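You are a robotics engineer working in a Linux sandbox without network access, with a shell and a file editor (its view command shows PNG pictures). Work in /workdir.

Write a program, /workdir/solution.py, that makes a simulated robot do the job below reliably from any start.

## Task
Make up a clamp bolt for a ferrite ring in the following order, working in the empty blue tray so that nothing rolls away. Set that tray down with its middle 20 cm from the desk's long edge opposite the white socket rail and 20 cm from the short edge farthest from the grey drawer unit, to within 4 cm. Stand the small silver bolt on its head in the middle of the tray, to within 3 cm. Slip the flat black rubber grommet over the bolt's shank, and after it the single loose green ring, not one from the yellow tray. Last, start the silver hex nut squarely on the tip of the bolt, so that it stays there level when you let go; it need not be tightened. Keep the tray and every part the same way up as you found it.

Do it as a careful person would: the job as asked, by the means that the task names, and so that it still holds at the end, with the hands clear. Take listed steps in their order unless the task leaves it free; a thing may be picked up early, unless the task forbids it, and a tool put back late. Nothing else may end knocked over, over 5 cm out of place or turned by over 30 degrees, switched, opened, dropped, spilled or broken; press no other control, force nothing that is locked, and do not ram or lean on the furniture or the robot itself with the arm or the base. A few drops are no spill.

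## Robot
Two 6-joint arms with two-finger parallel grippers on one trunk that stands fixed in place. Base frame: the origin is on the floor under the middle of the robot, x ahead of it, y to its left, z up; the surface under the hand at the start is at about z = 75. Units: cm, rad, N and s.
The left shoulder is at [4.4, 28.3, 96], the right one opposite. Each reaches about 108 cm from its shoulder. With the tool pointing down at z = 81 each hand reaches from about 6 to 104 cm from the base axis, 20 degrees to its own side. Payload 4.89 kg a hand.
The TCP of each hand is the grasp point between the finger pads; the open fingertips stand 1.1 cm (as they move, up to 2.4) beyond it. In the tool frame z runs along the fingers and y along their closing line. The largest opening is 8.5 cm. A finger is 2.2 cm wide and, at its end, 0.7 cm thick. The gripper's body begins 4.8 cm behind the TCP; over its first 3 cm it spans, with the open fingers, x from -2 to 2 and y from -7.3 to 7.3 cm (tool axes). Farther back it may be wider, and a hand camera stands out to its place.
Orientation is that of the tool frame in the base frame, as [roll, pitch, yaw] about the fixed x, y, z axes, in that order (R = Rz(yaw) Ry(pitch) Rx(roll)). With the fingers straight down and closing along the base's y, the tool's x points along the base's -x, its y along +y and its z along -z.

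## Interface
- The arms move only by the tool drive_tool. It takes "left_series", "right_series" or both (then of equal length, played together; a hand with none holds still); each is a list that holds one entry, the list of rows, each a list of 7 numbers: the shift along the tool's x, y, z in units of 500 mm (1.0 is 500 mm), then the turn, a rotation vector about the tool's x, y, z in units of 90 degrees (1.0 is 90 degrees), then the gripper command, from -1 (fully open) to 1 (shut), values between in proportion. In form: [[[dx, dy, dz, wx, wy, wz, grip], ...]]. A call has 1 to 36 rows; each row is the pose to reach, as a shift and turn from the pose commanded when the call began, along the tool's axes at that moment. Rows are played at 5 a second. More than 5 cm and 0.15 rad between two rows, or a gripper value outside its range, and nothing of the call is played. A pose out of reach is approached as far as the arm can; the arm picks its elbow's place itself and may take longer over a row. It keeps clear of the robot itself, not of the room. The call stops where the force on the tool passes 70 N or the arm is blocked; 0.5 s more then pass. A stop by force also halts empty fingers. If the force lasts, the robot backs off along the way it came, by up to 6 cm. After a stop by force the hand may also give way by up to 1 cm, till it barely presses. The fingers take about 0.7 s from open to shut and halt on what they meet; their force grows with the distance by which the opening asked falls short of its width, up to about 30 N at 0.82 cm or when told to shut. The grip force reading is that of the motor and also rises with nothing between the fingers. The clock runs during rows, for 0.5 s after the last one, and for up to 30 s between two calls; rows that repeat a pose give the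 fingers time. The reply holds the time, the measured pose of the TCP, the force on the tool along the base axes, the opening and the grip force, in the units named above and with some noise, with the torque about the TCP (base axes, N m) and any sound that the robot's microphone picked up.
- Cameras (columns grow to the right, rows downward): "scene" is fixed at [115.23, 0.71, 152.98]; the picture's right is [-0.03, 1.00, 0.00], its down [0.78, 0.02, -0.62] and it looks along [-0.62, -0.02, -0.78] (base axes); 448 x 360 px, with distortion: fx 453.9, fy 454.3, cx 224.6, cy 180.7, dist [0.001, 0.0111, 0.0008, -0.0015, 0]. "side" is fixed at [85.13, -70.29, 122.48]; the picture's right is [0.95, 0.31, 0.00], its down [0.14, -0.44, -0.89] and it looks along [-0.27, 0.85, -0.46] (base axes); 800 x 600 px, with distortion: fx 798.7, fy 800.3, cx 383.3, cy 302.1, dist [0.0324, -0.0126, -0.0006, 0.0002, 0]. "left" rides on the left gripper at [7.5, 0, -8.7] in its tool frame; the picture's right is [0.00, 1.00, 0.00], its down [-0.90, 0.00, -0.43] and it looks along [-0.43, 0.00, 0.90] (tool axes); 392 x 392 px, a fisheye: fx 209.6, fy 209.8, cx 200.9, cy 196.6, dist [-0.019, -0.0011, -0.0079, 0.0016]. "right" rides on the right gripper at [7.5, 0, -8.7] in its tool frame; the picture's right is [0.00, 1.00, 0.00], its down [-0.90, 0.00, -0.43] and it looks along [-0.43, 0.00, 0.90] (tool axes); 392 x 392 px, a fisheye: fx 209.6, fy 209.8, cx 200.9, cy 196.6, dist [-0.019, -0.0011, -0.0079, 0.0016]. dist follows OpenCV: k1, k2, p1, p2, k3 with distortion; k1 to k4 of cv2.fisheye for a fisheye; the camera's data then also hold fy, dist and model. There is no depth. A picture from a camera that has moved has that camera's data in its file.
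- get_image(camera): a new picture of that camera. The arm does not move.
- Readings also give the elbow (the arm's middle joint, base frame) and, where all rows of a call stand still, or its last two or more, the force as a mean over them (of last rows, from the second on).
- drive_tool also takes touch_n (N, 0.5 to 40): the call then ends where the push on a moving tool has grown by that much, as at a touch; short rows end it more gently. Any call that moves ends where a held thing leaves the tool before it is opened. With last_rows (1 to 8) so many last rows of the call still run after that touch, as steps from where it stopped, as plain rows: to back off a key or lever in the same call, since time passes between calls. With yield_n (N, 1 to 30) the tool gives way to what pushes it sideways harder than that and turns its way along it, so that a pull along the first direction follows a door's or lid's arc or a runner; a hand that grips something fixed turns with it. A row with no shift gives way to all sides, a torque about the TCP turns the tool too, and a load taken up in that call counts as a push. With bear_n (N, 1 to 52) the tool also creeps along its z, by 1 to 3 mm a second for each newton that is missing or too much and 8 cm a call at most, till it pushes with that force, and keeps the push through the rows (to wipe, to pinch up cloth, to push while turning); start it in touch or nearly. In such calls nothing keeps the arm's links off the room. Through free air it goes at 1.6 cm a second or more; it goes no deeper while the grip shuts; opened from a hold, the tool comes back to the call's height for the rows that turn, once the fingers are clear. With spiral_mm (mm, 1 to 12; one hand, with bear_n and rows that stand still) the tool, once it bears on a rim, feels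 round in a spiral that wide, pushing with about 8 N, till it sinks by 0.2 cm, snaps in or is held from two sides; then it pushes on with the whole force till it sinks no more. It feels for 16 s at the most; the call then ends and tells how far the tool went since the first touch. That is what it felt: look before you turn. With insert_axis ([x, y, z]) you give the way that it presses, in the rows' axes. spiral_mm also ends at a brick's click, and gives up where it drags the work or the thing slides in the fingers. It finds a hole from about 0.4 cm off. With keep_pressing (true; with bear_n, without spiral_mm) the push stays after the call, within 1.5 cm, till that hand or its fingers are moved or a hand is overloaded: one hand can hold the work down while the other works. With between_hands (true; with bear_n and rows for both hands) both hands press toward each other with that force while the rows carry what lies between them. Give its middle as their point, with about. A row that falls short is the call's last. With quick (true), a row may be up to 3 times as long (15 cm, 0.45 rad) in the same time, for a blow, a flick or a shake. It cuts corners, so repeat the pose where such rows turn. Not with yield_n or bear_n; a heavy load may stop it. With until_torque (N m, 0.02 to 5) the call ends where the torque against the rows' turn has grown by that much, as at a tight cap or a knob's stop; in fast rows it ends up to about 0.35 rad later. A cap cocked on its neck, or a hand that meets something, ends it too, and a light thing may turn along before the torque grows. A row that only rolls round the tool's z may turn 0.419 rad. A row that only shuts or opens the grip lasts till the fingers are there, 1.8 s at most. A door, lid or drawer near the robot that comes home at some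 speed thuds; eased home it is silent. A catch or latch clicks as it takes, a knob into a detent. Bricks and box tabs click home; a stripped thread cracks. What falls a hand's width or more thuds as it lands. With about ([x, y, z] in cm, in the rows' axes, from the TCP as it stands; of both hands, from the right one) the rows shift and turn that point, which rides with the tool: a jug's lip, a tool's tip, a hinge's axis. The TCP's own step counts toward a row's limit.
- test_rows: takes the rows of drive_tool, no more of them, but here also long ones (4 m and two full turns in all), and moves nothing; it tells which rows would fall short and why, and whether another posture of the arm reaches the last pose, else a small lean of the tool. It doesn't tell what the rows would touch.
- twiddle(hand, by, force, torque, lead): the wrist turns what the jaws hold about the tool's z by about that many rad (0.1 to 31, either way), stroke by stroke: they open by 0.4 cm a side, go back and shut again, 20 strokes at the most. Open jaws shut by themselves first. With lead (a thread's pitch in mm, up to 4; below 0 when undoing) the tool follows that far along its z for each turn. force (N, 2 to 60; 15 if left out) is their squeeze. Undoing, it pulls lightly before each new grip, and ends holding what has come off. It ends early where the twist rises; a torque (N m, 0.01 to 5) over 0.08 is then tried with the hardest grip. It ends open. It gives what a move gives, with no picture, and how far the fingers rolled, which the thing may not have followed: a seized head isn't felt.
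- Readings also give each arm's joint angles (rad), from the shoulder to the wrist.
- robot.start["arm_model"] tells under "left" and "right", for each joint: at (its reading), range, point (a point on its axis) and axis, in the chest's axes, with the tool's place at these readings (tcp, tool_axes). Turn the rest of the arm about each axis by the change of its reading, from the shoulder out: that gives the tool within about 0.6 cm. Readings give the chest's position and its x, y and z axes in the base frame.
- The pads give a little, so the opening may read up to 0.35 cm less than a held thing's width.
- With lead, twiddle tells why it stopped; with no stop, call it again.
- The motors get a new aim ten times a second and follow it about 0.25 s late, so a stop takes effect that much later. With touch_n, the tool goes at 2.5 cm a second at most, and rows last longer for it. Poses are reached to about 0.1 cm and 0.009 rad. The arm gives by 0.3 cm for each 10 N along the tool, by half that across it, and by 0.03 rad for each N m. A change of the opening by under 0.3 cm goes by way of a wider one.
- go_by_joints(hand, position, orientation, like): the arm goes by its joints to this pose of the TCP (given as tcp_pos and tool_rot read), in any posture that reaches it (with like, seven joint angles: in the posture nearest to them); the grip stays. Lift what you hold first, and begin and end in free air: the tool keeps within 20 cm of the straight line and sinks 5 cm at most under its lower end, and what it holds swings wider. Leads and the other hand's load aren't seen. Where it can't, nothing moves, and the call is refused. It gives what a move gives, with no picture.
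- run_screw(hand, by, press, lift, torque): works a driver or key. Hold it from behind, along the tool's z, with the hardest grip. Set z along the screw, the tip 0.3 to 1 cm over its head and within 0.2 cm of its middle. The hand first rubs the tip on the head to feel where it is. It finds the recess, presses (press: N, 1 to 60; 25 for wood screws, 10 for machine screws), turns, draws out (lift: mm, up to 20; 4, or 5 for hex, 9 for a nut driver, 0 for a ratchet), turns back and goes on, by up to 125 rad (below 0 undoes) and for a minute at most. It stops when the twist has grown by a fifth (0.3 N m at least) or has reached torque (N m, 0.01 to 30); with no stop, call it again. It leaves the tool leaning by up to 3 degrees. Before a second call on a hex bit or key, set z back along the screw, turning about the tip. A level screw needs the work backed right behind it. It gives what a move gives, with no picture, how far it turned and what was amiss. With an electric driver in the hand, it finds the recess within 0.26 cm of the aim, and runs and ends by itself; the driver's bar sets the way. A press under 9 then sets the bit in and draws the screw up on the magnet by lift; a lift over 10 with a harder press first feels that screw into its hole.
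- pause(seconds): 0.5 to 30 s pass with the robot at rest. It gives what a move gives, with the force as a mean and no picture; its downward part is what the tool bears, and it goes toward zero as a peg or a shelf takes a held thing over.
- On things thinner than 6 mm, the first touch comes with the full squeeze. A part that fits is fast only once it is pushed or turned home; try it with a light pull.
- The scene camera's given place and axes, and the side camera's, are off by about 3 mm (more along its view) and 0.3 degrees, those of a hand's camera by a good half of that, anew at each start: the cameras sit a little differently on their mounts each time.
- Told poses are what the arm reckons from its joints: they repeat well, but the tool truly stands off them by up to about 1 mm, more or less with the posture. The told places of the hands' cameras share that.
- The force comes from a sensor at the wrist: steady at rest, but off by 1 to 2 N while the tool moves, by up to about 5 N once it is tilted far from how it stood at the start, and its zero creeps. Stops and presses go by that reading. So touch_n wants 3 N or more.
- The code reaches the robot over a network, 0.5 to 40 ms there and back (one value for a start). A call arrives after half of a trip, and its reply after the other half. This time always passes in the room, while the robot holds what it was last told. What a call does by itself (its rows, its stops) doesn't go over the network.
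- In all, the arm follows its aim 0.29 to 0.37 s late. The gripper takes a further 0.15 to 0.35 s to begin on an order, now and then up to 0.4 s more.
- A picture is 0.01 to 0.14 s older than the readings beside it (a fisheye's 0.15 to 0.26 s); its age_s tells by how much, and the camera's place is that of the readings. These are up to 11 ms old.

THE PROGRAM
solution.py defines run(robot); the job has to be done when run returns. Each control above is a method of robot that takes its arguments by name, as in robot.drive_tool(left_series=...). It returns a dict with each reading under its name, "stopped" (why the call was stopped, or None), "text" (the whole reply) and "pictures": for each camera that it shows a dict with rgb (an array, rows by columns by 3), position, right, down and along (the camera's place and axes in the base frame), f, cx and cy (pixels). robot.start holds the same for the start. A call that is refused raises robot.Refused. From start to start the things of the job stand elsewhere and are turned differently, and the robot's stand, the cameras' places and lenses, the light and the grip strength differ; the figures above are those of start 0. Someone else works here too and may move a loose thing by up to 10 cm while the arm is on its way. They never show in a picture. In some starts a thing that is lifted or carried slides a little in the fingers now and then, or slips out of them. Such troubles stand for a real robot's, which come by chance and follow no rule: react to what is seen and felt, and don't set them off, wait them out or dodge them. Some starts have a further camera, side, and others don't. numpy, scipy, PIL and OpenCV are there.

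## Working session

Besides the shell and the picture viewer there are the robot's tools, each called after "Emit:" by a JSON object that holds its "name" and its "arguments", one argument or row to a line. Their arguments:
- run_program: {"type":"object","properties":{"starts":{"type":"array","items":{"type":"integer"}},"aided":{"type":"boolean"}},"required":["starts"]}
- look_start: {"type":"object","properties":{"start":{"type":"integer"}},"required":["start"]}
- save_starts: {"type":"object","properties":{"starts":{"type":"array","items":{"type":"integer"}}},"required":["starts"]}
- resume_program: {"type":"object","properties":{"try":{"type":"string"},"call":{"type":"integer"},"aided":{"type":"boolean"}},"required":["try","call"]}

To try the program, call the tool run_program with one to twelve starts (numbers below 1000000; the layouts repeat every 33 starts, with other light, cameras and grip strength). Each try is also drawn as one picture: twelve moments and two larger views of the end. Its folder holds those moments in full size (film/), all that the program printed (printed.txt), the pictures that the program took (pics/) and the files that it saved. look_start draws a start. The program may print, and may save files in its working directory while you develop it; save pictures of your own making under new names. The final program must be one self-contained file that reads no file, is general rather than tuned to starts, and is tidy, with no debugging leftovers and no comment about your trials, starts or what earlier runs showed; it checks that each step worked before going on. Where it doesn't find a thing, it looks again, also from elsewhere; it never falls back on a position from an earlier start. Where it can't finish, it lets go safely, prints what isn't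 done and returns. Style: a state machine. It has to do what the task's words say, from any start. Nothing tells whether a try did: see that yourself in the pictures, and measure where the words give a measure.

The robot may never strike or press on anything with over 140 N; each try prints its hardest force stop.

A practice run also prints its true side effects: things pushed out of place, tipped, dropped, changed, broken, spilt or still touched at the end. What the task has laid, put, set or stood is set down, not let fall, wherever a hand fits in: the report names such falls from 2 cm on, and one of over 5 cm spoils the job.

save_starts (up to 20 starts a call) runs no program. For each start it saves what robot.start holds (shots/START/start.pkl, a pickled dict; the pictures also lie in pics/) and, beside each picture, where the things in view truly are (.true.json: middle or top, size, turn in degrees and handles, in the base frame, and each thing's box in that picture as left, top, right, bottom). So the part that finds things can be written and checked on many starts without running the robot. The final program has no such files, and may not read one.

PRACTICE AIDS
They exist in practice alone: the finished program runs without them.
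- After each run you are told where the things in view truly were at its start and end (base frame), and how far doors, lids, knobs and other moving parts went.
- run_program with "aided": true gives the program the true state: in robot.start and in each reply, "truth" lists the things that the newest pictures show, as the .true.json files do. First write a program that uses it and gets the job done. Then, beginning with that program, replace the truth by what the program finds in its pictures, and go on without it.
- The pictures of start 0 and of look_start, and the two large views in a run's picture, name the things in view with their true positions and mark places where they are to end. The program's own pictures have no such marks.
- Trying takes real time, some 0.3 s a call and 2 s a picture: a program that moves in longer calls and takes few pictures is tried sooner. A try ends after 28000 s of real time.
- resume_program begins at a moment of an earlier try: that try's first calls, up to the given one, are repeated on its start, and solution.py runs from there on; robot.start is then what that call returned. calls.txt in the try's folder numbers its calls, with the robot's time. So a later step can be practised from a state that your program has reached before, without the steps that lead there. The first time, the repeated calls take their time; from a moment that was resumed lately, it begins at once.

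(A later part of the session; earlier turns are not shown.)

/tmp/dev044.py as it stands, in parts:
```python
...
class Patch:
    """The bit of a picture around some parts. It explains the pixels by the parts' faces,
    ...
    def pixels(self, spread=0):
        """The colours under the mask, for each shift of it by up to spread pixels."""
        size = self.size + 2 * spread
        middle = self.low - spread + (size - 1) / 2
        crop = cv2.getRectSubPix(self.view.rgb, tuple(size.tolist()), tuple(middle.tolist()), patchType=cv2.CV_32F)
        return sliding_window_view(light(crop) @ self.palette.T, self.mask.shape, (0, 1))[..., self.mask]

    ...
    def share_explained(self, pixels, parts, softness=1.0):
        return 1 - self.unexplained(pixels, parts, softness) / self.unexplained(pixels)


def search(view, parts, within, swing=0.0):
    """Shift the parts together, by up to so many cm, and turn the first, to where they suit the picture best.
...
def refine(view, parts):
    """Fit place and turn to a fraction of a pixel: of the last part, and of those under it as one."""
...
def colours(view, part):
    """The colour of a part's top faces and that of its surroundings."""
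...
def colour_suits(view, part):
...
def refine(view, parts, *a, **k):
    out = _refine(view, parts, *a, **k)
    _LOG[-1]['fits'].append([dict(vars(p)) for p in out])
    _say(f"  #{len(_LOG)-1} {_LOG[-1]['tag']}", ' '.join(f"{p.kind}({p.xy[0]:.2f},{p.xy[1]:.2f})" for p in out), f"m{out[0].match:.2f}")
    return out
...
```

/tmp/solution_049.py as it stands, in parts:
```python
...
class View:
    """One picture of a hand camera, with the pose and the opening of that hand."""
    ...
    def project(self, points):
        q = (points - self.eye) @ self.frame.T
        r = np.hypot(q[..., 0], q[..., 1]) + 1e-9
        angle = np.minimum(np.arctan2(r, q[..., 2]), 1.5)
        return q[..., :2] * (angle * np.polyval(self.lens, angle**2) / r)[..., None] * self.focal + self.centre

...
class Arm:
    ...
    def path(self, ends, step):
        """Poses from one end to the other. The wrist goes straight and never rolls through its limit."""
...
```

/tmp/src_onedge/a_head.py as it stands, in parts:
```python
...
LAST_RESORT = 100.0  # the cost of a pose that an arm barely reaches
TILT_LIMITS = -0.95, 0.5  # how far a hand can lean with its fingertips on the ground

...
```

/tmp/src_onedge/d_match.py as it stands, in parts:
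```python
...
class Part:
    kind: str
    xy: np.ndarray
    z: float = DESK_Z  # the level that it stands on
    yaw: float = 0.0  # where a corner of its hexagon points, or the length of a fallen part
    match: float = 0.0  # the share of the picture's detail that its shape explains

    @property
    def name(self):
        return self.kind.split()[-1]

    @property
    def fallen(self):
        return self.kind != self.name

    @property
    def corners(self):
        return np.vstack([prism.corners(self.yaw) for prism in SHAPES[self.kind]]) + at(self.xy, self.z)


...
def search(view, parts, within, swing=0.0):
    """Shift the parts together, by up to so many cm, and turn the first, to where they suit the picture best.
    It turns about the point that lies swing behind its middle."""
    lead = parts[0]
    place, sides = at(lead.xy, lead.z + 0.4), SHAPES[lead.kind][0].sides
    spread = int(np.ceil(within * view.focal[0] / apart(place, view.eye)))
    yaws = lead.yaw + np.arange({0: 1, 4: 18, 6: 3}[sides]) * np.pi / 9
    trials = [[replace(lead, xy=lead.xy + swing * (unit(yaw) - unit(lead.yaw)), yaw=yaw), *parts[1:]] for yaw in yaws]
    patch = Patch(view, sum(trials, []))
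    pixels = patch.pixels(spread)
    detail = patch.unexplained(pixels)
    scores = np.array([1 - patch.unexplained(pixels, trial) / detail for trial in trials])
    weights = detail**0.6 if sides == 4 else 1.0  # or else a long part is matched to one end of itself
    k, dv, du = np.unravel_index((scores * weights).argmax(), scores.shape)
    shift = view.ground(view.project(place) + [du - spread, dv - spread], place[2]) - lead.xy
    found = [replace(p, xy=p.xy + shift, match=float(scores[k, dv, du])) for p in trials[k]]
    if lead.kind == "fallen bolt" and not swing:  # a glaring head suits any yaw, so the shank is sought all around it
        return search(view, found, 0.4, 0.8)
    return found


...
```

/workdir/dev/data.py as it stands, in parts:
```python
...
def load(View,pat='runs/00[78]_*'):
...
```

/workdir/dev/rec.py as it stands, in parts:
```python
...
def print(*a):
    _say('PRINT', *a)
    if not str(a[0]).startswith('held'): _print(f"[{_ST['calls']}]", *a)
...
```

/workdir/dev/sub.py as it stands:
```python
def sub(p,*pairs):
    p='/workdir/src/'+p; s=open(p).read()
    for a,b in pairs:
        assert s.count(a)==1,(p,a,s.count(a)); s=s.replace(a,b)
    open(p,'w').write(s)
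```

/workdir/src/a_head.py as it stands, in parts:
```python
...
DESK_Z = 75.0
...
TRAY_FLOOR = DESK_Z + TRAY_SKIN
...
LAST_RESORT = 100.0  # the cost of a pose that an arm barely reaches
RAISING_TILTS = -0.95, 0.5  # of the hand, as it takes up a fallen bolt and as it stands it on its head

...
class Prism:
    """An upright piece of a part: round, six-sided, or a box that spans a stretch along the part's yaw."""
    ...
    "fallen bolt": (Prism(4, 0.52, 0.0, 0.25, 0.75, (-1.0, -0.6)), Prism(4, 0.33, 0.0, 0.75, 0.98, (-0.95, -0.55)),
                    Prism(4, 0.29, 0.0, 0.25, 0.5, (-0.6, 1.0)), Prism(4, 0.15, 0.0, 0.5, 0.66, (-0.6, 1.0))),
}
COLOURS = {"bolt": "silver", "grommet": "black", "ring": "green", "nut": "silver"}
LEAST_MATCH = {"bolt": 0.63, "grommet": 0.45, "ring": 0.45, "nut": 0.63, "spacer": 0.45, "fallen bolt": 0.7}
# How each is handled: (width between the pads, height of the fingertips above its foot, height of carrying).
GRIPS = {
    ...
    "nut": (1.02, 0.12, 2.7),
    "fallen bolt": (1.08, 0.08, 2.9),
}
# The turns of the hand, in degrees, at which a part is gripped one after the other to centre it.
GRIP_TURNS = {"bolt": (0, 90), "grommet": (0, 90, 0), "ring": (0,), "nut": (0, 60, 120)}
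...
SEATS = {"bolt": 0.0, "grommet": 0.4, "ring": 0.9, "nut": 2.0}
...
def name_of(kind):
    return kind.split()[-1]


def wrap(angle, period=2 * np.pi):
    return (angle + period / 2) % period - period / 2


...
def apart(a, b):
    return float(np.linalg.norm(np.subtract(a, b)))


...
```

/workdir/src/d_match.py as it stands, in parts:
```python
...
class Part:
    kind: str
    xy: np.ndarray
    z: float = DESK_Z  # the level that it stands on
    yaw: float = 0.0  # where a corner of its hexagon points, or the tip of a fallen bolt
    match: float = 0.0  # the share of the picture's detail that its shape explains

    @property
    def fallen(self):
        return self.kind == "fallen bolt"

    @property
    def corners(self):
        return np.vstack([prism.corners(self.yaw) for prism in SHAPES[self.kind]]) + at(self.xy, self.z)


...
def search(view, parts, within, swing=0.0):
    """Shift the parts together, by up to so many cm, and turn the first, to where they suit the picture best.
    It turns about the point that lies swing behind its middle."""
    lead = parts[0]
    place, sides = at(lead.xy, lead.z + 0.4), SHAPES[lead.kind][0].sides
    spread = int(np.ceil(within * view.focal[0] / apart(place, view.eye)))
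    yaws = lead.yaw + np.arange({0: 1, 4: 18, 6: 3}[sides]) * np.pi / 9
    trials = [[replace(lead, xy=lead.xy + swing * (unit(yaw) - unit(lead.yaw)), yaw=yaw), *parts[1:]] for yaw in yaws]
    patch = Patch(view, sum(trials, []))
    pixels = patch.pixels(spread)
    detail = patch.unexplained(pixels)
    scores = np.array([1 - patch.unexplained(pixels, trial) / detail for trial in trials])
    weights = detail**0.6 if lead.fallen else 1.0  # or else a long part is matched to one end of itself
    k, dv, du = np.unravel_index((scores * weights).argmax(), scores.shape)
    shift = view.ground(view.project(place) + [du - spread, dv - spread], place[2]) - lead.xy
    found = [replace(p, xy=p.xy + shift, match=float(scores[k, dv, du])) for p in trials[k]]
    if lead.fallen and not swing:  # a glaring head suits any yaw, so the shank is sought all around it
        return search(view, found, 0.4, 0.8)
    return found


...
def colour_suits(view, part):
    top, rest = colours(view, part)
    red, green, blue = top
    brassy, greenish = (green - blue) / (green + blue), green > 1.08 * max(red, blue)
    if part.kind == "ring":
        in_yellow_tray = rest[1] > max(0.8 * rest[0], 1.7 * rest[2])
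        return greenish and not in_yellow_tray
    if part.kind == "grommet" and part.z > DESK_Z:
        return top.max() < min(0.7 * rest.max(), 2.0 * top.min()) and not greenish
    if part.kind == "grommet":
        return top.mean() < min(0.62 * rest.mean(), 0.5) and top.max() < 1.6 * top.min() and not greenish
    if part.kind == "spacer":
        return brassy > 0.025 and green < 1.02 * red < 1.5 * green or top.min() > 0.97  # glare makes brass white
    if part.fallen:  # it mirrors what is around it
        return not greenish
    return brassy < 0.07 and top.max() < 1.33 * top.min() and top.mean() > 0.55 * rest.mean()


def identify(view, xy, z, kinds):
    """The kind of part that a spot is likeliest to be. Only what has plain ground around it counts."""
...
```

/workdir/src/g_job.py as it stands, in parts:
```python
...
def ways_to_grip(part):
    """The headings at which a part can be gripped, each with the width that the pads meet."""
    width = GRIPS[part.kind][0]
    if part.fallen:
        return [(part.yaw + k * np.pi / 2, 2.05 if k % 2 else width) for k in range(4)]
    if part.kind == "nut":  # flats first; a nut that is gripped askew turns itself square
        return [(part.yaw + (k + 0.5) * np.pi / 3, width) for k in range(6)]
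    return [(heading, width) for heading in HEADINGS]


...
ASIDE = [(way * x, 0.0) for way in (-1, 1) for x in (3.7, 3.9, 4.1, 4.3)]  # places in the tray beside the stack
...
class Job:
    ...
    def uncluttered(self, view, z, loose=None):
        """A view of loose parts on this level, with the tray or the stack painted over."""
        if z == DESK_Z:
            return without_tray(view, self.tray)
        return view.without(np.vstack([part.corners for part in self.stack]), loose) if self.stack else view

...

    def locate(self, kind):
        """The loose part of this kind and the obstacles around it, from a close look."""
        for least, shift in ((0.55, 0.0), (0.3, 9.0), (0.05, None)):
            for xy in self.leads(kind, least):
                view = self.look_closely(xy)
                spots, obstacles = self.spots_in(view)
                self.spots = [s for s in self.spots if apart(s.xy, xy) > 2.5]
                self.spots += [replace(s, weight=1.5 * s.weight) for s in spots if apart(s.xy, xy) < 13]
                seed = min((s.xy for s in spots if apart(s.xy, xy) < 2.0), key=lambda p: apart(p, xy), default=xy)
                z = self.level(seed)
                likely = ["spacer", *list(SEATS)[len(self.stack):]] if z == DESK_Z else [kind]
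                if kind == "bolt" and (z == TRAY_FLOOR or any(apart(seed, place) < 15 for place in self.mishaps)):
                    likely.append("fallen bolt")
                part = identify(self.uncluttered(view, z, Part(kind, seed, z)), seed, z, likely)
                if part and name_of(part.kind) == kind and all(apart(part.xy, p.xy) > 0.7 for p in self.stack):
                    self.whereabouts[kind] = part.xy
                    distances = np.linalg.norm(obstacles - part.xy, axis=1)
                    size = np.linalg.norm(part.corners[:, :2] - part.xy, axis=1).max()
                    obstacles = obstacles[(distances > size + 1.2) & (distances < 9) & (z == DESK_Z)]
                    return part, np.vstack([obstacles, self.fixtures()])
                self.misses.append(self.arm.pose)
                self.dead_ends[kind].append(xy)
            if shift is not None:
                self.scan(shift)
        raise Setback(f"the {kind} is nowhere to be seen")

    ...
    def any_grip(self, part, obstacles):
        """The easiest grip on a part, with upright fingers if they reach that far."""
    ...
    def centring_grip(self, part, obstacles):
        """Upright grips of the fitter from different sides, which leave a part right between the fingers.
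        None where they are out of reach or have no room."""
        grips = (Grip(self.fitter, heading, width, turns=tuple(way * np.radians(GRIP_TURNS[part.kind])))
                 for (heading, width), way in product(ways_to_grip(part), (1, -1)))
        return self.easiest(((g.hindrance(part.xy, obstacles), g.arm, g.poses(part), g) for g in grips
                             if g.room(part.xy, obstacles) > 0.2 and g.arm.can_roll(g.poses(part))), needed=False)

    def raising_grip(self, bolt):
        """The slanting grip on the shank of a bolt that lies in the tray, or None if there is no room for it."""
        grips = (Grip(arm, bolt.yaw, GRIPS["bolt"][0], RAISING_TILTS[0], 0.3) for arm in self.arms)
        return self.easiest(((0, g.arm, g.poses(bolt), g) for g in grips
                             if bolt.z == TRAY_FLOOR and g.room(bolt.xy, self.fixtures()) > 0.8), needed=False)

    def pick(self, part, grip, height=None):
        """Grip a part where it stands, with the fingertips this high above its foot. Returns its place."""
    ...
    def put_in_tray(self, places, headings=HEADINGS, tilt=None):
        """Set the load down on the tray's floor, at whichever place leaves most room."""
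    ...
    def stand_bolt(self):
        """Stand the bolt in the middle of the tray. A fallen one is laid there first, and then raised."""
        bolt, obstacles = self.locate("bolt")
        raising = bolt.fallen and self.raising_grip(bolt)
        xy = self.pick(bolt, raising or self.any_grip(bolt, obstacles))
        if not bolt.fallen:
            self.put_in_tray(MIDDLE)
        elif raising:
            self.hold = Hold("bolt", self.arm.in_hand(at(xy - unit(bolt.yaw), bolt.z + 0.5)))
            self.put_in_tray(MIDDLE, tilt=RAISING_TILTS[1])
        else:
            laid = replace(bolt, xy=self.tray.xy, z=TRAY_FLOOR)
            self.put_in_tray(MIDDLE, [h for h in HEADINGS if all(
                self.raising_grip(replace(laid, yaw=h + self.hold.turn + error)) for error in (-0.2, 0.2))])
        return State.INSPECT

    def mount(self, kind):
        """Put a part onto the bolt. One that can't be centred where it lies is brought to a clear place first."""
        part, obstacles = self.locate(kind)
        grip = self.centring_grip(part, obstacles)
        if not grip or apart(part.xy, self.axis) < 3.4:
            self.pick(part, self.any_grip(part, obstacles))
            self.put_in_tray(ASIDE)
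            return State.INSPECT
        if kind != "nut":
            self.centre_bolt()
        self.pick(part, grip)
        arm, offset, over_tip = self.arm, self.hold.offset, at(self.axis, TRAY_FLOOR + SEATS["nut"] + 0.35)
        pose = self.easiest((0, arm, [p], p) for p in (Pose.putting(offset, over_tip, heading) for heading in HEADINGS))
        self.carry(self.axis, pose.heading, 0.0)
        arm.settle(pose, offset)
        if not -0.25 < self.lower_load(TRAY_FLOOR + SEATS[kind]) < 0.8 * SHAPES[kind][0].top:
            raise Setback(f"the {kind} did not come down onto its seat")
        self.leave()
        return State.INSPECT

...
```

View /tmp/v.png

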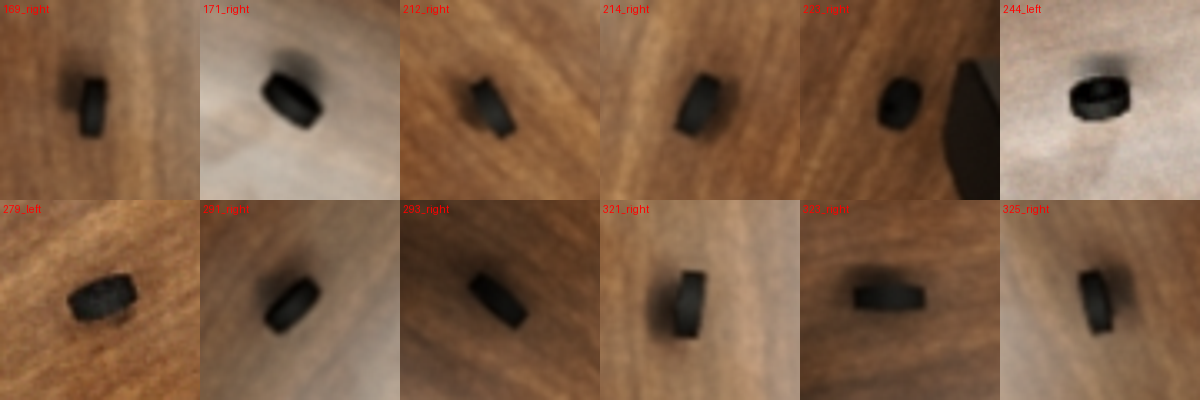

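```bash
cd /workdir && ls runs | sed 's/_start.*//' | uniq -c | awk '{printf "%s:%s ",$2,$1}'; echo; grep -l "slipped" runs/0{26,32,33,34,38,44,48}_*/printed.txt | wc -l; for d in runs/0{26,32,33,34,38,44,48}_*; do grep -h "slipped" $d/printed.txt | grep -v TRAY | cut -d: -f1 | tr '\n' ' ' | sed "s|^|$d |"; grep -q "ADD_.*slipped\|NUT.*slipped" $d/printed.txt && grep -h "let_go" $d/trace.txt | grep -o "[bgrn]([^)]*T[0-9]*)" | sort -u | tr '\n' ' '; grep -q "\(ADD_\|NUT\|BOLT\).*slipped" $d/printed.txt && echo; done; ls dev; sed -n 1,60p dev/drops.py
```

```text
002:1 004:1 005:1 006:1 007:2 008:12 009:2 010:2 011:1 012:3 013:1 014:2 015:2 016:4 017:2 018:8 019:4 020:4 021:3 022:1 023:2 024:2 025:6 026:4 027:3 028:3 029:3 030:3 031:3 032:10 033:9 034:12 035:1 036:4 037:8 038:6 039:12 040:8 041:1 042:3 043:3 044:8 045:1 046:1 047:1 048:10 049:12 050:1 051:1 052:11 
16
runs/032_start216 [93] STAND_BOLT 
runs/032_start222 [62] STAND_BOLT [106] ADD_GROMMET g(70.9,2.2,76.1,T90) 
runs/033_start225 [217] ADD_GROMMET 
runs/034_start383 [214] START_NUT n(57.9,-11.4,75.7,T90) 
runs/038_start505 [91] ADD_GROMMET 
runs/038_start512 [279] START_NUT n(71.4,-7.8,77.5,T34) 
runs/044_start542 [150] ADD_RING 
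runs/044_start544 [56] STAND_BOLT [101] ADD_GROMMET g(66.2,-3.4,75.9,T180) g(75.8,-3.2,75.2,T180) 
runs/044_start665 [89] ADD_GROMMET 
runs/044_start667 [81] STAND_BOLT [113] STAND_BOLT [160] STAND_BOLT [263] ADD_GROMMET b(86.8,2.5,75.4,T97) b(87.0,2.6,75.4,T97) b(87.1,2.7,75.4,T97) b(88.7,3.8,75.4,T97) b(95.1,7.7,75.4,T97) b(95.3,8.4,75.4,T97) 
runs/048_start544 [248] START_NUT 
runs/048_start547 [78] STAND_BOLT [111] STAND_BOLT 
runs/048_start549 [81] ADD_GROMMET 
arm0.py
base.py
cornertest.py
data.py
droplist.py
drops.py
e1.py
e2.py
e3.py
e4.py
edge5.py
edge6.py
ends.py
fallen.py
fallen2.py
fallen3.py
fallen4.py
fallen5.py
fit0.py
fits.py
goalobs.py
ident.pkl
ident.py
ident2.pkl
ident2.py
ident2_0.pkl
ident2_1.pkl
ident3.py
lead.pkl
leaddata.py
leadrank.py
leadtest.py
meas.pkl
measdata.py
mock.py
picsheet.py
quick.py
rec.py
showlog.py
stack.pkl
stackdata.py
stacktest.py
stacktest2.py
stacktest3.py
sub.py
tall.py
tip.py
tip2.py
tray.pkl
traydata.py
traytest.py
x1.py
x10.py
x11.py
x12.py
x13.py
x2.py
x20.py
x3.py
x30.py
x31.py
x4.py
x40.py
x41.py
x5.py
x50.py
x60.py
x61.py
# deliberate releases: _DROPS = [(kind, where, tilt)], each used once, in order per kind
Job.TRIES=30
_rng=None
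_carry=Job.carry
def _carry2(self,xy,heading,tilt):
    global _rng
    if _rng is None: _rng=np.random.default_rng(int(abs(_T['spacer']['centre'][0]*10) if 'spacer' in _T else 0)+int(self.corner.xy[0]*10)+int(_T['nut']['centre'][0]*10)+_SEED)
    k=self.hold.kind; d=next((d for d in _DROPS if d[0]==k),None)
    if not d or (k!='bolt' and apart(xy,self.axis)>.01): return _carry(self,xy,heading,tilt)
    _DROPS.remove(d); _,where,lean=d; arm=self.arm; r=SHAPES[k][0].radius
    side=unit(_rng.integers(4)*np.pi/2).round(); wall=side*TRAY_HALF+side[::-1]*TRAY_HALF*_rng.uniform(-.8,.8)
    p={'desk':wall+6*side,'tray':TRAY_HALF*_rng.uniform(-.6,.6,2),'inner':wall-(r+.3)*side,'outer':wall+(r+.15)*side,'rim':wall+_rng.uniform(-.4,.2)*side,
       'corner':np.sign(_rng.normal(size=2))*(TRAY_HALF-r-.35)}.get(where)
    p=self.tray.place(p) if p is not None else self.axis+where*unit(_rng.uniform(0,6.3))
    hs=_rng.permutation(HEADINGS)
    h=next(h for h in hs if np.isfinite(arm.strain(Pose.putting(self.hold.offset,at(p,78.),h,lean))))
    _carry(self,p,h,lean)
    if lean: arm.move(Pose.putting(self.hold.offset,at(p,76.6),h,lean),1.)
    arm.asked=arm.opening+1.; arm.load=None; arm.drive([arm.pose.pos]*8)
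    _ST['drop']=d
    raise Setback(f'test drop {d}')
Job.carry=_carry2
_insp=Job.inspect
def _insp2(self):
    r=_insp(self)
    if 'drop' in _ST:
        t=_T[_ST.pop('drop')[0]]; _print('   lies',self.tray and self.tray.local(np.array(t['centre'][:2])).round(1),t['centre'][2],'tilt',t.get('tilt'),r.name,len(self.stack))
    return _END(self,r)
Job.inspect=_insp2
```

```bash
cd /workdir && for d in runs/04[123]_*; do echo "== $d"; cut -c1-150 $d/printed.txt | grep -v "test drop" | head -24; done; cat dev/x50.py dev/x60.py | head -60; grep -n -A8 "def evenly_blue" /tmp/src_onedge/b_view.py
```

```text
== runs/041_start0
SLIDE [33 92s] SLIDE grommet [-0.23 -6.45  2.83] tilt 0 w 2.75
grommet T2-> [-0.5  7.5] z75.2 T0 past wall -2.0 h -91
SLIDE [51 136s] SLIDE grommet [ 6.36 -0.89  2.72] tilt 0 w 2.75
grommet T2-> [-9.2 -0.1] z75.2 T0 past wall -1.7 h -7
SLIDE [68 177s] SLIDE grommet [0.03 5.27 2.67] tilt 0 w 2.81
grommet T1-> [-1.4 -7.2] z75.2 T0 past wall -1.7 h 89
SLIDE [85 218s] SLIDE grommet [-3.69 -3.87  2.76] tilt 0 w 2.81
grommet T0-> [ 0.2 -6.8] z75.2 T0 past wall -1.3 h -133
SLIDE [102 263s] SLIDE grommet [-3.4  -4.71  2.75] tilt 0 w 2.81
grommet T1-> [-0.7  7.4] z75.2 T0 past wall -1.9 h -126
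SLIDE [119 304s] SLIDE grommet [ 4.58 -1.39  2.22] tilt 74 w 2.75
grommet T0-> [-8.1 -0.4] z75.8 T74 past wall -0.6 h -14
       no hand can get at it [-8.1 -0.4] z75.8 T74
       no hand can get at it [-8.1 -0.4] z75.8 T74
       the grommet is nowhere to be seen [-8.1 -0.4] z75.8 T74
SLIDE [157 390s] SLIDE nut [6.8  0.65 2.67] tilt 180 w 2.24
nut T0-> [-1.3  8.5] z75.2 T180 past wall -3.0 h 6
SLIDE [174 430s] SLIDE nut [4.93 1.48 2.8 ] tilt 180 w 2.24
nut T179-> [8.2 1.7] z75.2 T180 past wall -0.7 h 15
       the fingers closed on 0.36 cm, not on the nut [7.8 1.7] z75.2 T180
       the nut is nowhere to be seen [7.8 1.7] z75.2 T180
SLIDE [212 504s] SLIDE nut [6.99 0.88 2.72] tilt 180 w 2.31
nut T180-> [10.2 -1.8] z75.2 T180 past wall -2.7 h 7
SLIDE [229 546s] SLIDE nut [1.26 6.34 2.82] tilt 180 w 2.24
== runs/042_start1
nut T0-> [8.1 0.9] z75.2 T0 past wall -0.6 h -57
nut T1-> [-7.6 -0.5] z77.5 T0 past wall -0.1 h -31
       the nut is no longer where it was [-7.6 -0.5] z77.5 T0
       the nut is no longer where it was [-7.6 -0.5] z77.5 T0
       the nut is no longer where it was [-7.6 -0.5] z77.5 T0
grommet T0-> [ 8.1 -0. ] z75.8 T90 past wall -0.6 h 54
       the grommet is nowhere to be seen [ 8.1 -0. ] z75.8 T90
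       the grommet is nowhere to be seen [ 8.1 -0. ] z75.8 T90
       the grommet is nowhere to be seen [ 8.1 -0. ] z75.8 T90
ring T0-> [1.1 7.8] z75.5 T180 past wall -2.3 h -92
ring T180-> [-1.1 -9.7] z75.5 T0 past wall -4.2 h -160
ring T0-> [ 9.7 -0.9] z75.9 T19 past wall -2.2 h 23
ring T20-> [-12.5   0. ] z75.5 T180 past wall -5.0 h -107
ring T180-> [-7.5  0.9] z77.7 T180 past wall -0.0 h -56
       the ring is no longer where it was [-7.5  0.9] z77.7 T180
       the fingers closed on 1.80 cm, not on the ring [-8.8  1.3] z76.2 T90
       no hand can get at it [-8.8  1.3] z76.2 T90
== runs/042_start6
nut T0-> [ 0.9 -3.8] z75.7 T90 past wall 1.7 h -63
       no hand can get at it [ 0.9 -3.8] z75.7 T90
       the fallen nut is no longer where it was [ 0.9 -3.8] z75.7 T90
       no hand can get at it [ 0.9 -3.8] z75.7 T90
grommet T0-> [-9.3 -1.1] z75.2 T180 past wall -1.8 h 54
grommet T178-> [ 0.6 -7.6] z75.2 T0 past wall -2.1 h 135
grommet T0-> [-0.9 -5.7] z77.5 T0 past wall -0.2 h -110
       the grommet is nowhere to be seen [-0.9 -5.7] z77.5 T0
       the fingers did not get down beside the grommet [-0.9 -5.7] z77.5 T0
       the grommet is nowhere to be seen [-0.9 -5.7] z77.5 T0
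ring T0-> [-0.3 -7.2] z76.2 T90 past wall -1.7 h 9
       the fingers closed on 2.53 cm, not on the fallen ring [-0.4 -7.2] z76.2 T90
       the ring is nowhere to be seen [-0.4 -7.2] z76.2 T90
      TAKEN FOR FLAT
ring T90-> [-4.6 -8.3] z75.5 T180 past wall -2.8 h -81
ring T180-> [2.6 3.8] z75.7 T180 past wall 1.7 h -134
ring T180-> [-7.9 -0.8] z76.2 T90 past wall -0.4 h -119
       the ring is nowhere to be seen [-7.9 -0.8] z76.2 T90
       the ring is nowhere to be seen [-7.9 -0.8] z76.2 T90
       the fallen ring is no longer where it was [-7.9 -0.8] z76.2 T90
== runs/042_start8
nut T0-> [-0.1  8.9] z75.5 T90 past wall -3.4 h 167
      laid flat [ 3.7 -1. ] z75.5 T0
nut T0-> [0.9 6.3] z75.5 T90 past wall -0.8 h -115
       the nut is nowhere to be seen [0.9 6.3] z75.5 T90
       the nut is nowhere to be seen [0.9 6.3] z75.5 T90
       the nut is nowhere to be seen [0.9 6.3] z75.5 T90
grommet T1-> [ 0.5 -5.4] z77.5 T0 past wall 0.1 h 100
       the grommet is no longer where it was [ 0.5 -5.4] z77.5 T0
       the grommet is nowhere to be seen [ 0.5 -5.4] z77.5 T0
       the fingers closed on 0.99 cm, not on the grommet [ 0.5 -5.8] z75.8 T90
ring T0-> [-8.2 -0.2] z76.2 T90 past wall -0.7 h -115
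       the ring is nowhere to be seen [-8.2 -0.2] z76.2 T90
       the ring is nowhere to be seen [-8.2 -0.2] z76.2 T90
       the fallen ring is no longer where it was [-8.2 -0.2] z76.2 T90
== runs/043_start2
grommet T1-> [-6.6  1.2] z75.5 T0 past wall 0.9 x -0.82 h 167
grommet T0-> [7.2 1.9] z77.5 T0 past wall 0.3 x -0.27 h 75
       no hand can get at it [7.2 1.9] z77.5 T0
       the grommet is nowhere to be seen [7.2 1.9] z77.5 T0
       the grommet is nowhere to be seen [7.2 1.9] z77.5 T0
       the fingers did not get down beside the fallen grommet [7.2 1.9] z77.5 T0
nut T1-> [ 5.9 -1. ] z75.5 T180 past wall 1.6 x -0.41 h 109
nut T180-> [ 3.2 -3.1] z75.7 T90 past wall 4.3 x -0.4 h -17
      laid flat [-3.3  0.1] z75.5 T180
nut T180-> [6.2 1.9] z75.5 T0 past wall 1.3 x -0.45 h 125
nut T0-> [ 0.1 -1.7] z75.5 T0 past wall 3.8 x -0.36 h 25
nut T0-> [5.6 0.8] z75.7 T90 past wall 1.9 x -0.39 h 104
       the fingers closed on 0.48 cm, not on the nut
       the ring is no longer where it was [-13.2  14.8] z75.5 T0
ring T0-> [-3.6  0.8] z75.7 T180 past wall 3.9 x -0.38 h 127
ring T180-> [-4.9  0.7] z75.7 T0 past wall 2.6 x -0.7 h 179
ring T0-> [-7.3  0.7] z77.7 T0 past wall 0.2 x -0.3 h 86
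       the ring is no longer where it was [-7.3  0.7] z77.7 T0
       the ring is no longer where it was [-7.3  0.7] z77.7 T0
       the fingers closed on 2.00 cm, not on the ring [-7.4  0.7] z77.7 T1
      laid flat [-2.7  0.3] z75.7 T0
ring T0-> [-7.2 -1.2] z77.7 T0 past wall 0.3 x -0.33 h 107
       the ring is no longer where it was [-7.2 -1.2] z77.7 T0
       the ring is no longer where it was [-7.2 -1.2] z77.7 T0
== runs/043_start3
grommet T1-> [ 0.7 -5.3] z77.5 T0 past wall 0.2 x -0.57 h 159
       the grommet is no longer where it was [ 0.7 -5.3] z77.5 T0
       the fallen grommet is no longer where it was [ 0.7 -5.3] z77.5 T0
       the fallen grommet is no longer where it was [ 0.7 -5.3] z77.5 T0
       the fallen grommet is no longer where it was [ 0.7 -5.3] z77.5 T0
nut T1-> [-4.4 -0.4] z75.5 T0 past wall 3.1 x -0.42 h -53
nut T0-> [-0.5 -1.8] z75.5 T0 past wall 3.7 x -0.33 h 148
nut T1-> [7. 1.] z75.5 T0 past wall 0.5 x -0.54 h -38
nut T0-> [-1. -4.] z75.5 T180 past wall 1.5 x -0.34 h -113
nut T180-> [ 3.2 -0.6] z75.5 T0 past wall 4.3 x -0.58 h -179
ring T0-> [ 4.1 -1.1] z75.7 T180 past wall 3.4 x -0.9 h 39
ring T180-> [3.4 1.6] z75.7 T0 past wall 4.1 x -0.87 h -169
ring T0-> [ 4.1 -1.3] z75.7 T180 past wall 3.4 x -1.13 h -76
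ring T180-> [3.5 1.6] z75.7 T0 past wall 4.0 x -0.95 h 173
ring T0-> [-4.7  0.8] z75.7 T180 past wall 2.8 x -1.19 h 54
== runs/043_start9
grommet T1-> [5.8 1.2] z75.5 T180 past wall 1.7 x -0.4 h -15
grommet T179-> [ 0.1 -3.6] z75.5 T0 past wall 1.9 x -0.58 h -21
       the load slipped out of the fingers [-0.2  1.2] z75.5 T0
grommet T0-> [-0.4 -3. ] z75.5 T180 past wall 2.5 x -0.68 h 40
grommet T180-> [0.3 3.5] z75.5 T0 past wall 2.0 x -0.69 h 27
grommet T1-> [-5.1 -0.3] z75.5 T180 past wall 2.4 x -0.83 h 53
nut T0-> [  3.7 -17. ] z75.2 T0 past wall 11.2 x -0.53 h -18
       the nut is nowhere to be seen [  3.7 -17. ] z75.2 T0
       the nut is nowhere to be seen [  3.7 -17. ] z75.2 T0
       the nut is nowhere to be seen [  3.7 -17. ] z75.2 T0
       the nut is nowhere to be seen [  3.7 -17. ] z75.2 T0
ring T0-> [ 34.8 -12.9] z75.5 T0 past wall 42.3 x -0.98 h 48
       the ring is nowhere to be seen [ 34.8 -12.9] z75.5 T0
       the ring is nowhere to be seen [ 34.8 -12.9] z75.5 T0
       the ring is nowhere to be seen [ 34.8 -12.9] z75.5 T0
       the ring is nowhere to be seen [ 34.8 -12.9] z75.5 T0
def run(robot):
    rb=_Robot(robot); job=Job(rb); rng=np.random.default_rng(int(abs(_T.get('nut',_T['tray'])['centre'][0])*100))
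    d=[t for t in robot.start['truth'] if t['name']=='desk top']; c=np.array(d[0]['top'][:2]) if d else np.array([120.2,21.2])
    job.corner=Frame(c-turned(DESK_SIZE/2,-np.pi/4),-np.pi/4)
    def tr(k): return np.array(_T[k]['centre'][:2])
    job.tray_leads=[(160,tr('tray'))]; job.whereabouts['bolt']=tr('bolt')
    data=[]
    try:
        while not job.tray:
            try: job.set_tray()
            except Setback: job.let_go()
            job.inspect()
        bolt,obs=job.locate('bolt'); job.pick(bolt,job.any_grip(bolt,obs)); lean=-.8
        for n in range(5):
            arm=job.arm
            for _ in range(999):
                p=job.tray.place(TRAY_HALF*rng.uniform(-.7,.7,2)) if n in (1,2,4) else job.corner.place(rng.uniform((6,6),(40,36))); h=rng.uniform(0,6.28)
                if (n in (1,2,4) or not job.in_tray(p,-3.5) and all(apart(p,tr(k))>6 for k in _T if k not in('bolt','tray'))) and arm.strain(Pose.putting(job.hold.offset,at(p,78.),h,lean))<9: break
            try:
                job.carry(p,h,lean)
                if lean: arm.move(Pose.putting(job.hold.offset,at(p,76.6),h,lean),1.)
                arm.asked=arm.opening+1.; arm.load=None; arm.drive([arm.pose.pos]*8)
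            except Setback as x: _print(x)
            lean=0.; job.hold=None; arm.load=None; arm.move(arm.pose.shifted(z=5)); arm.look(); xy=tr('bolt'); z=job.level(xy)
            if _T['bolt']['tilt']<45: _print('upright'); bolt=Part('bolt',xy,z); job.pick(bolt,job.any_grip(bolt,job.fixtures())); lean=-.8; continue
            fits=[]
            for k in range(8):
                h=rng.uniform(0,6.28); e=rng.normal(size=2)*.3
                try:
                    if k<5: v=job.look_at(xy+2*e,17,[.35,-.27],[h,h+.5,h+1.])
                    else:
                        g=[Grip(a,hh,1.08,-.95*(k==7),.3*(k==7)) for hh in (h,h+1,h+2,h+3) for a in (job.arm,)]
                        g=job.easiest((0,q.arm,[q.pose(xy,z+HOVER,q.opening)],q) for q in g); g.arm.travel(g.pose(xy+e,z+HOVER,g.opening),g.opening+2.5); v=g.arm.look()
                except Setback as x: _print(x); continue
                u=job.uncluttered(v,z,Part('fallen bolt',xy,z)); f=refine(u,search(u,[Part('fallen bolt',xy,z)],.3))[0]; fits.append(f)
                data.append(dict(_LOG[-1],n=n,k=k,z=z,tray=(job.tray.xy,job.tray.yaw),fit=dict(vars(f))))
            yaw=max(fits,key=lambda f:sum(g.match*(abs(wrap(f.yaw-g.yaw))<.3) for g in fits)).yaw
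            _print(n,z,_T['bolt']['centre'],_T['bolt']['yaw'],' '.join(f"{np.degrees(wrap(f.yaw)):.0f}/{f.match:.2f}" for f in fits))
            if n==4: break
            bolt=Part('fallen bolt',xy,z,yaw); job.measure=lambda part:part
            job.pick(bolt,job.any_grip(bolt,job.fixtures()))
    except Setback as x: _print('end',x)
    finally: _pk.dump(data,open('fallen.pkl','wb'))
# releases while crossing the rim; on-edge parts are laid flat by the program's own means
def run(robot):
    rb=_Robot(robot); job=Job(rb); rng=np.random.default_rng(int(abs(_T.get('nut',_T['tray'])['centre'][0])*100)+_SEED)
    d=[t for t in robot.start['truth'] if t['name']=='desk top']; c=np.array(d[0]['top'][:2]) if d else np.array([120.2,21.2])
    job.corner=Frame(c-turned(DESK_SIZE/2,-np.pi/4),-np.pi/4)
    def tr(k): return np.array(_T[k]['centre'][:2])
    def say(k): return f"{job.tray.local(tr(k)).round(1)} z{_T[k]['centre'][2]} T{_T[k]['tilt']}"
    job.tray_leads=[(160,tr('tray'))]
    try:
        while not job.tray:
            try: job.set_tray()
            except Setback: job.let_go()
            job.inspect()
        for k in _KINDS:
            fails=0; n=0
            while n<_N and fails<4:
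                try:
48:    def evenly_blue(self):
49-        """This view without the tray's edges and shadows."""
50-        view = copy(self)
51-        share = np.clip(2 * blur(is_blue(self.rgb), 0.8) - 1, 0, 1)[..., None]
52-        view.rgb = np.uint8(share * [70, 110, 180] + (1 - share) * self.rgb)
53-        return view
54-
55-    def palette(self, point):
56-        """Weights for colours that discount the hues in which the ground around a point varies, as wood does."""
```

```bash
cd /workdir && rm -rf /tmp/src_049 && cp -r src /tmp/src_049
cat dev/sub.py; python - <<'E'
import sys; sys.path.insert(0,'dev')
from sub import sub
sub('a_head.py',
('''RAISING_TILTS = -0.95, 0.5  # of the hand, as it takes up a fallen bolt and as it stands it on its head''',
 '''TILT_LIMITS = -0.95, 0.5  # how far a hand can lean with its fingertips on the ground'''),
('''Prism(4, 0.15, 0.0, 0.5, 0.66, (-0.6, 1.0))),
''','''Prism(4, 0.15, 0.0, 0.5, 0.66, (-0.6, 1.0))),
    "fallen grommet": (Prism(4, 0.25, 0.0, 0.08, 0.4, (-0.52, 0.52)), Prism(4, 0.25, 0.0, 0.4, 1.2, (-0.78, 0.78)),
                       Prism(4, 0.25, 0.0, 1.2, 1.56, (-0.52, 0.52))),  # on its edge
'''),
('''"spacer": 0.45, "fallen bolt": 0.7}''','''"spacer": 0.45,
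               "fallen bolt": 0.7, "fallen grommet": 0.65}'''),
('''    "fallen bolt": (1.08, 0.08, 2.9),
''','''    "fallen bolt": (1.08, 0.08, 2.9),
    "fallen grommet": (1.58, 0.12, 3.0),
'''))
sub('d_match.py',
("# where a corner of its hexagon points, or the tip of a fallen bolt","# where a corner of its hexagon points, or the length of a fallen part"),
('''return self.kind == "fallen bolt"''','''return self.kind != name_of(self.kind)'''),
('''    if lead.fallen and not swing:''','''    if lead.kind == "fallen bolt" and not swing:'''),
('''    if part.kind == "grommet" and part.z > DESK_Z:''','''    if name_of(part.kind) == "grommet" and part.z > DESK_Z:'''),
('''    if part.kind == "grommet":''','''    if name_of(part.kind) == "grommet":'''))
sub('g_job.py',
('''    if part.fallen:
        return [(part.yaw + k * np.pi / 2, 2.05 if k % 2 else width) for k in range(4)]
''','''    if part.kind == "fallen bolt":
        return [(part.yaw + k * np.pi / 2, 2.05 if k % 2 else width) for k in range(4)]
    if part.kind == "fallen grommet":
        return [(part.yaw + way * np.pi / 2, width) for way in (1, -1)]
'''),
('''                likely = ["spacer", *list(SEATS)[len(self.stack):]] if z == DESK_Z else [kind]
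                if kind == "bolt" and (z == TRAY_FLOOR or any(apart(seed, place) < 15 for place in self.mishaps)):
                    likely.append("fallen bolt")
                part = identify(self.uncluttered(view, z, Part(kind, seed, z)), seed, z, likely)
''','''                part = self.recognise(self.uncluttered(view, z, Part(kind, seed, z)), seed, z, kind)
'''),
('''    def locate(self, kind):''','''    def recognise(self, view, xy, z, sought):
        """The part at a spot. The one that is sought may have fallen over, where it has been handled."""
        kinds = ["spacer", *list(SEATS)[len(self.stack):]] if z == DESK_Z else [sought]
        handled = z == TRAY_FLOOR or any(apart(xy, place) < 15 for place in self.mishaps)
        part = identify(view, xy, z, kinds + ["fallen bolt"] * (handled and sought == "bolt"))
        if not part and handled and sought == "grommet":
            return identify(view, xy, z, ["fallen grommet"])
        return part

    def locate(self, kind):'''),
('RAISING_TILTS[0]','TILT_LIMITS[0]'),('RAISING_TILTS[1]','TILT_LIMITS[1]'),
('''        grip = self.centring_grip(part, obstacles)
        if not grip or apart(part.xy, self.axis) < 3.4:
            self.pick(part, self.any_grip(part, obstacles))
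            self.put_in_tray(ASIDE)
''','''        grip = None if part.fallen else self.centring_grip(part, obstacles)
        if not grip or apart(part.xy, self.axis) < 3.4:
            self.pick(part, self.any_grip(part, obstacles))
            self.put_in_tray(ASIDE, tilt=TILT_LIMITS[0] if part.fallen else None)
'''),
('''One that can't be centred where it lies is brought to a clear place first."""''','''One that can't be centred where it lies is brought to a clear place first.
        One that stands on its edge is let go there leaning over, so that it settles flat."""'''))
E
cat src/*.py > /tmp/cand.py; awk 'length>120' src/*.py; grep -n "get_image" runs/052_start686/calls.txt | sed -n 22,34p; sed -n 70,120p dev/rec.py
OMP_NUM_THREADS=1 OPENBLAS_NUM_THREADS=1 python - <<'E'
import sys,glob,json; sys.path.insert(0,'/tmp')
import numpy as np
from PIL import Image
import cand as S
fs=sorted((f for f in glob.glob('runs/052_start686/pics/*.png') if not f.split('/')[-1].startswith('000')),key=lambda f:int(f.split('/')[-1].split('_')[0]))
for f in fs:
    j=json.load(open(f[:-4]+'.json')); n=int(f.split('/')[-1].split('_')[0])
    if n<130: continue
    j['rgb']=np.array(Image.open(f).convert('RGB'))
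    v=S.View(j,np.zeros(3),np.eye(3),8.5)
    p=np.array([83,-1.1,75.8]); d=np.linalg.norm(p-v.eye); uv=v.project(p)
    if d<19 and 120<uv[0]<280 and 40<uv[1]<300:
        a=S.identify(v,p[:2]+.3,75.,['spacer','grommet','ring','nut']); b=S.identify(v,p[:2]+.3,75.,['fallen grommet'])
        print(n,a and (a.kind,round(a.match,2)),b and (b.xy.round(2),round(np.degrees(S.wrap(b.yaw,np.pi))),round(b.match,2)))
E
```

```text
def sub(p,*pairs):
    p='/workdir/src/'+p; s=open(p).read()
    for a,b in pairs:
        assert s.count(a)==1,(p,a,s.count(a)); s=s.replace(a,b)
    open(p,'w').write(s)
69:69 164.9 s get_image
73:73 174.8 s get_image
75:75 181.1 s get_image
79:79 194.5 s get_image
82:82 198.1 s get_image
93:93 227.7 s get_image
96:96 233.3 s get_image
98:98 239.6 s get_image
101:101 244.9 s get_image
103:103 249.9 s get_image
105:105 251.9 s get_image
107:107 255.1 s get_image
109:109 257.8 s get_image
_fn = find_nut
def find_nut(*a):
    r = _fn(*a); _say('  nut gain', round(r.match, 2), (r.xy - _ST['job'].axis).round(2)); return r
_ji = Job.__init__
def _jinit(self, r): _ji(self, r); _ST['job'] = self
Job.__init__ = _jinit
_print = print
def print(*a):
    _say('PRINT', *a)
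    if not str(a[0]).startswith('held'): _print(f"[{_ST['calls']}]", *a)
_run = run
def run(robot):
    t = _time.process_time()
    try: _run(_Robot(robot))
    except Exception: _print(_tb.format_exc()[-1500:])
    finally:
        _pk.dump(_LOG, open('log.pkl', 'wb')); open('trace.txt', 'w').write('\n'.join(_OUT) + '\n')
        _print(_tr(), 'calls', _ST['calls'], 'pics', len(_LOG), 'cpu', round(_time.process_time() - t))
131 None None
169 None None
171 None None
212 None None
214 None None
244 None None
279 None None
291 None None
321 None None
323 None None
325 None None
350 None None
384 None None
417 None None
422 None None
445 None None
480 None None
536 ('grommet', 0.68) None
569 None None
625 None None
685 None None
690 None None
715 None None
749 None None
802 None None
835 None None
860 None None
864 None None
```

```bash
cd /workdir && cat > dev/edge7.py <<'E'
import sys,glob,json; sys.path.insert(0,'/tmp')
import numpy as np
from PIL import Image
import cand as S
fs=sorted((f for f in glob.glob('runs/052_start686/pics/*.png') if not f.split('/')[-1].startswith('000')),key=lambda f:int(f.split('/')[-1].split('_')[0]))
for f in fs:
    j=json.load(open(f[:-4]+'.json')); n=int(f.split('/')[-1].split('_')[0])
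    if n<115 or n>450: continue
    j['rgb']=np.array(Image.open(f).convert('RGB'))
    v=S.View(j,np.zeros(3),np.eye(3),8.5)
    p=np.array([83,-1.1,75.8]); d=np.linalg.norm(p-v.eye); uv=v.project(p)
    if d<19 and 120<uv[0]<280 and 40<uv[1]<300:
        out=[]
        for k in ('grommet','fallen grommet'):
            a,=S.search(v,[S.Part(k,p[:2]+.3,75.)],1.); r,=S.refine(v,[a]); w=S.Patch(v,[r],10)
            out.append(f"{k[0]} {a.match:.2f} col{int(S.colour_suits(v,a))} {r.match:.2f} wide {w.share_explained(w.pixels()[0,0],[r]):.2f} {r.xy.round(2)} {np.degrees(S.wrap(r.yaw,np.pi)):.0f}")
        print(n,*out,np.round(S.colours(v,a),2).tolist())
E
OMP_NUM_THREADS=1 OPENBLAS_NUM_THREADS=1 python dev/edge7.py
```

```text
129 g 0.57 col0 0.66 wide 0.69 [82.65 -0.74] 0 f 0.61 col0 0.75 wide 0.44 [82.57 -0.63] 60 [[0.48, 0.33, 0.21], [0.44, 0.3, 0.2]]
131 g 0.47 col0 0.65 wide 0.56 [82.83 -0.96] 0 f 0.67 col0 0.80 wide 0.53 [82.98 -1.57] 36 [[0.43, 0.35, 0.29], [0.47, 0.38, 0.3]]
169 g 0.44 col0 0.53 wide 0.44 [82.78 -1.78] 0 f 0.67 col0 0.81 wide 0.45 [83.08 -1.13] 26 [[0.34, 0.26, 0.2], [0.44, 0.33, 0.23]]
171 g 0.60 col0 0.75 wide 0.59 [83.37 -1.22] 0 f 0.68 col0 0.77 wide 0.50 [83.27 -1.61] 59 [[0.72, 0.65, 0.58], [0.55, 0.5, 0.45]]
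212 g 0.47 col0 0.48 wide 0.55 [82.26 -0.6 ] 0 f 0.63 col0 0.80 wide 0.49 [82.51 -0.62] 63 [[0.52, 0.36, 0.24], [0.47, 0.32, 0.21]]
214 g 0.47 col0 0.56 wide 0.50 [83.52 -0.8 ] 0 f 0.57 col0 0.68 wide 0.43 [83.64 -1.03] 20 [[0.38, 0.28, 0.2], [0.43, 0.31, 0.22]]
244 g 0.61 col0 0.64 wide 0.56 [82.55 -1.26] 0 f 0.63 col0 0.67 wide 0.56 [82.91 -1.44] 17 [[0.75, 0.68, 0.62], [0.64, 0.58, 0.54]]
279 g 0.50 col0 0.56 wide 0.64 [82.86 -0.91] 0 f 0.57 col1 0.73 wide 0.60 [83.1  -1.34] 32 [[0.18, 0.14, 0.12], [0.47, 0.33, 0.23]]
291 g 0.50 col0 0.65 wide 0.57 [82.35 -1.36] 0 f 0.73 col0 0.85 wide 0.64 [82.9  -1.13] 30 [[0.34, 0.29, 0.24], [0.4, 0.33, 0.26]]
321 g 0.52 col0 0.62 wide 0.54 [82.4  -0.53] 0 f 0.64 col0 0.70 wide 0.49 [82.98 -1.04] 38 [[0.39, 0.32, 0.25], [0.49, 0.39, 0.31]]
323 g 0.43 col0 0.56 wide 0.53 [82.7 -0.7] 0 f 0.53 col0 0.75 wide 0.38 [82.8  -0.65] -40 [[0.32, 0.23, 0.16], [0.37, 0.26, 0.19]]
325 g 0.46 col0 0.65 wide 0.57 [82.82 -0.95] 0 f 0.66 col0 0.77 wide 0.54 [83.01 -1.58] 38 [[0.39, 0.32, 0.26], [0.43, 0.34, 0.27]]
350 g 0.57 col0 0.65 wide 0.69 [82.66 -0.74] 0 f 0.60 col0 0.73 wide 0.46 [82.6 -0.7] 59 [[0.45, 0.31, 0.2], [0.4, 0.28, 0.18]]
384 g 0.60 col0 0.62 wide 0.58 [83.34 -1.22] 0 f 0.68 col0 0.81 wide 0.59 [83.04 -0.97] 34 [[0.5, 0.45, 0.4], [0.56, 0.5, 0.44]]
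417 g 0.48 col0 0.50 wide 0.59 [82.49 -0.43] 0 f 0.65 col0 0.76 wide 0.42 [82.15 -0.58] 82 [[0.5, 0.34, 0.22], [0.42, 0.29, 0.19]]
422 g 0.47 col0 0.49 wide 0.41 [82.83 -1.32] 0 f 0.58 col0 0.69 wide 0.43 [83.71 -1.2 ] -24 [[0.36, 0.27, 0.19], [0.43, 0.31, 0.22]]
445 g 0.51 col0 0.63 wide 0.64 [82.54 -0.59] 0 f 0.57 col0 0.79 wide 0.39 [82.74 -0.41] -40 [[0.35, 0.25, 0.18], [0.45, 0.32, 0.22]]
```

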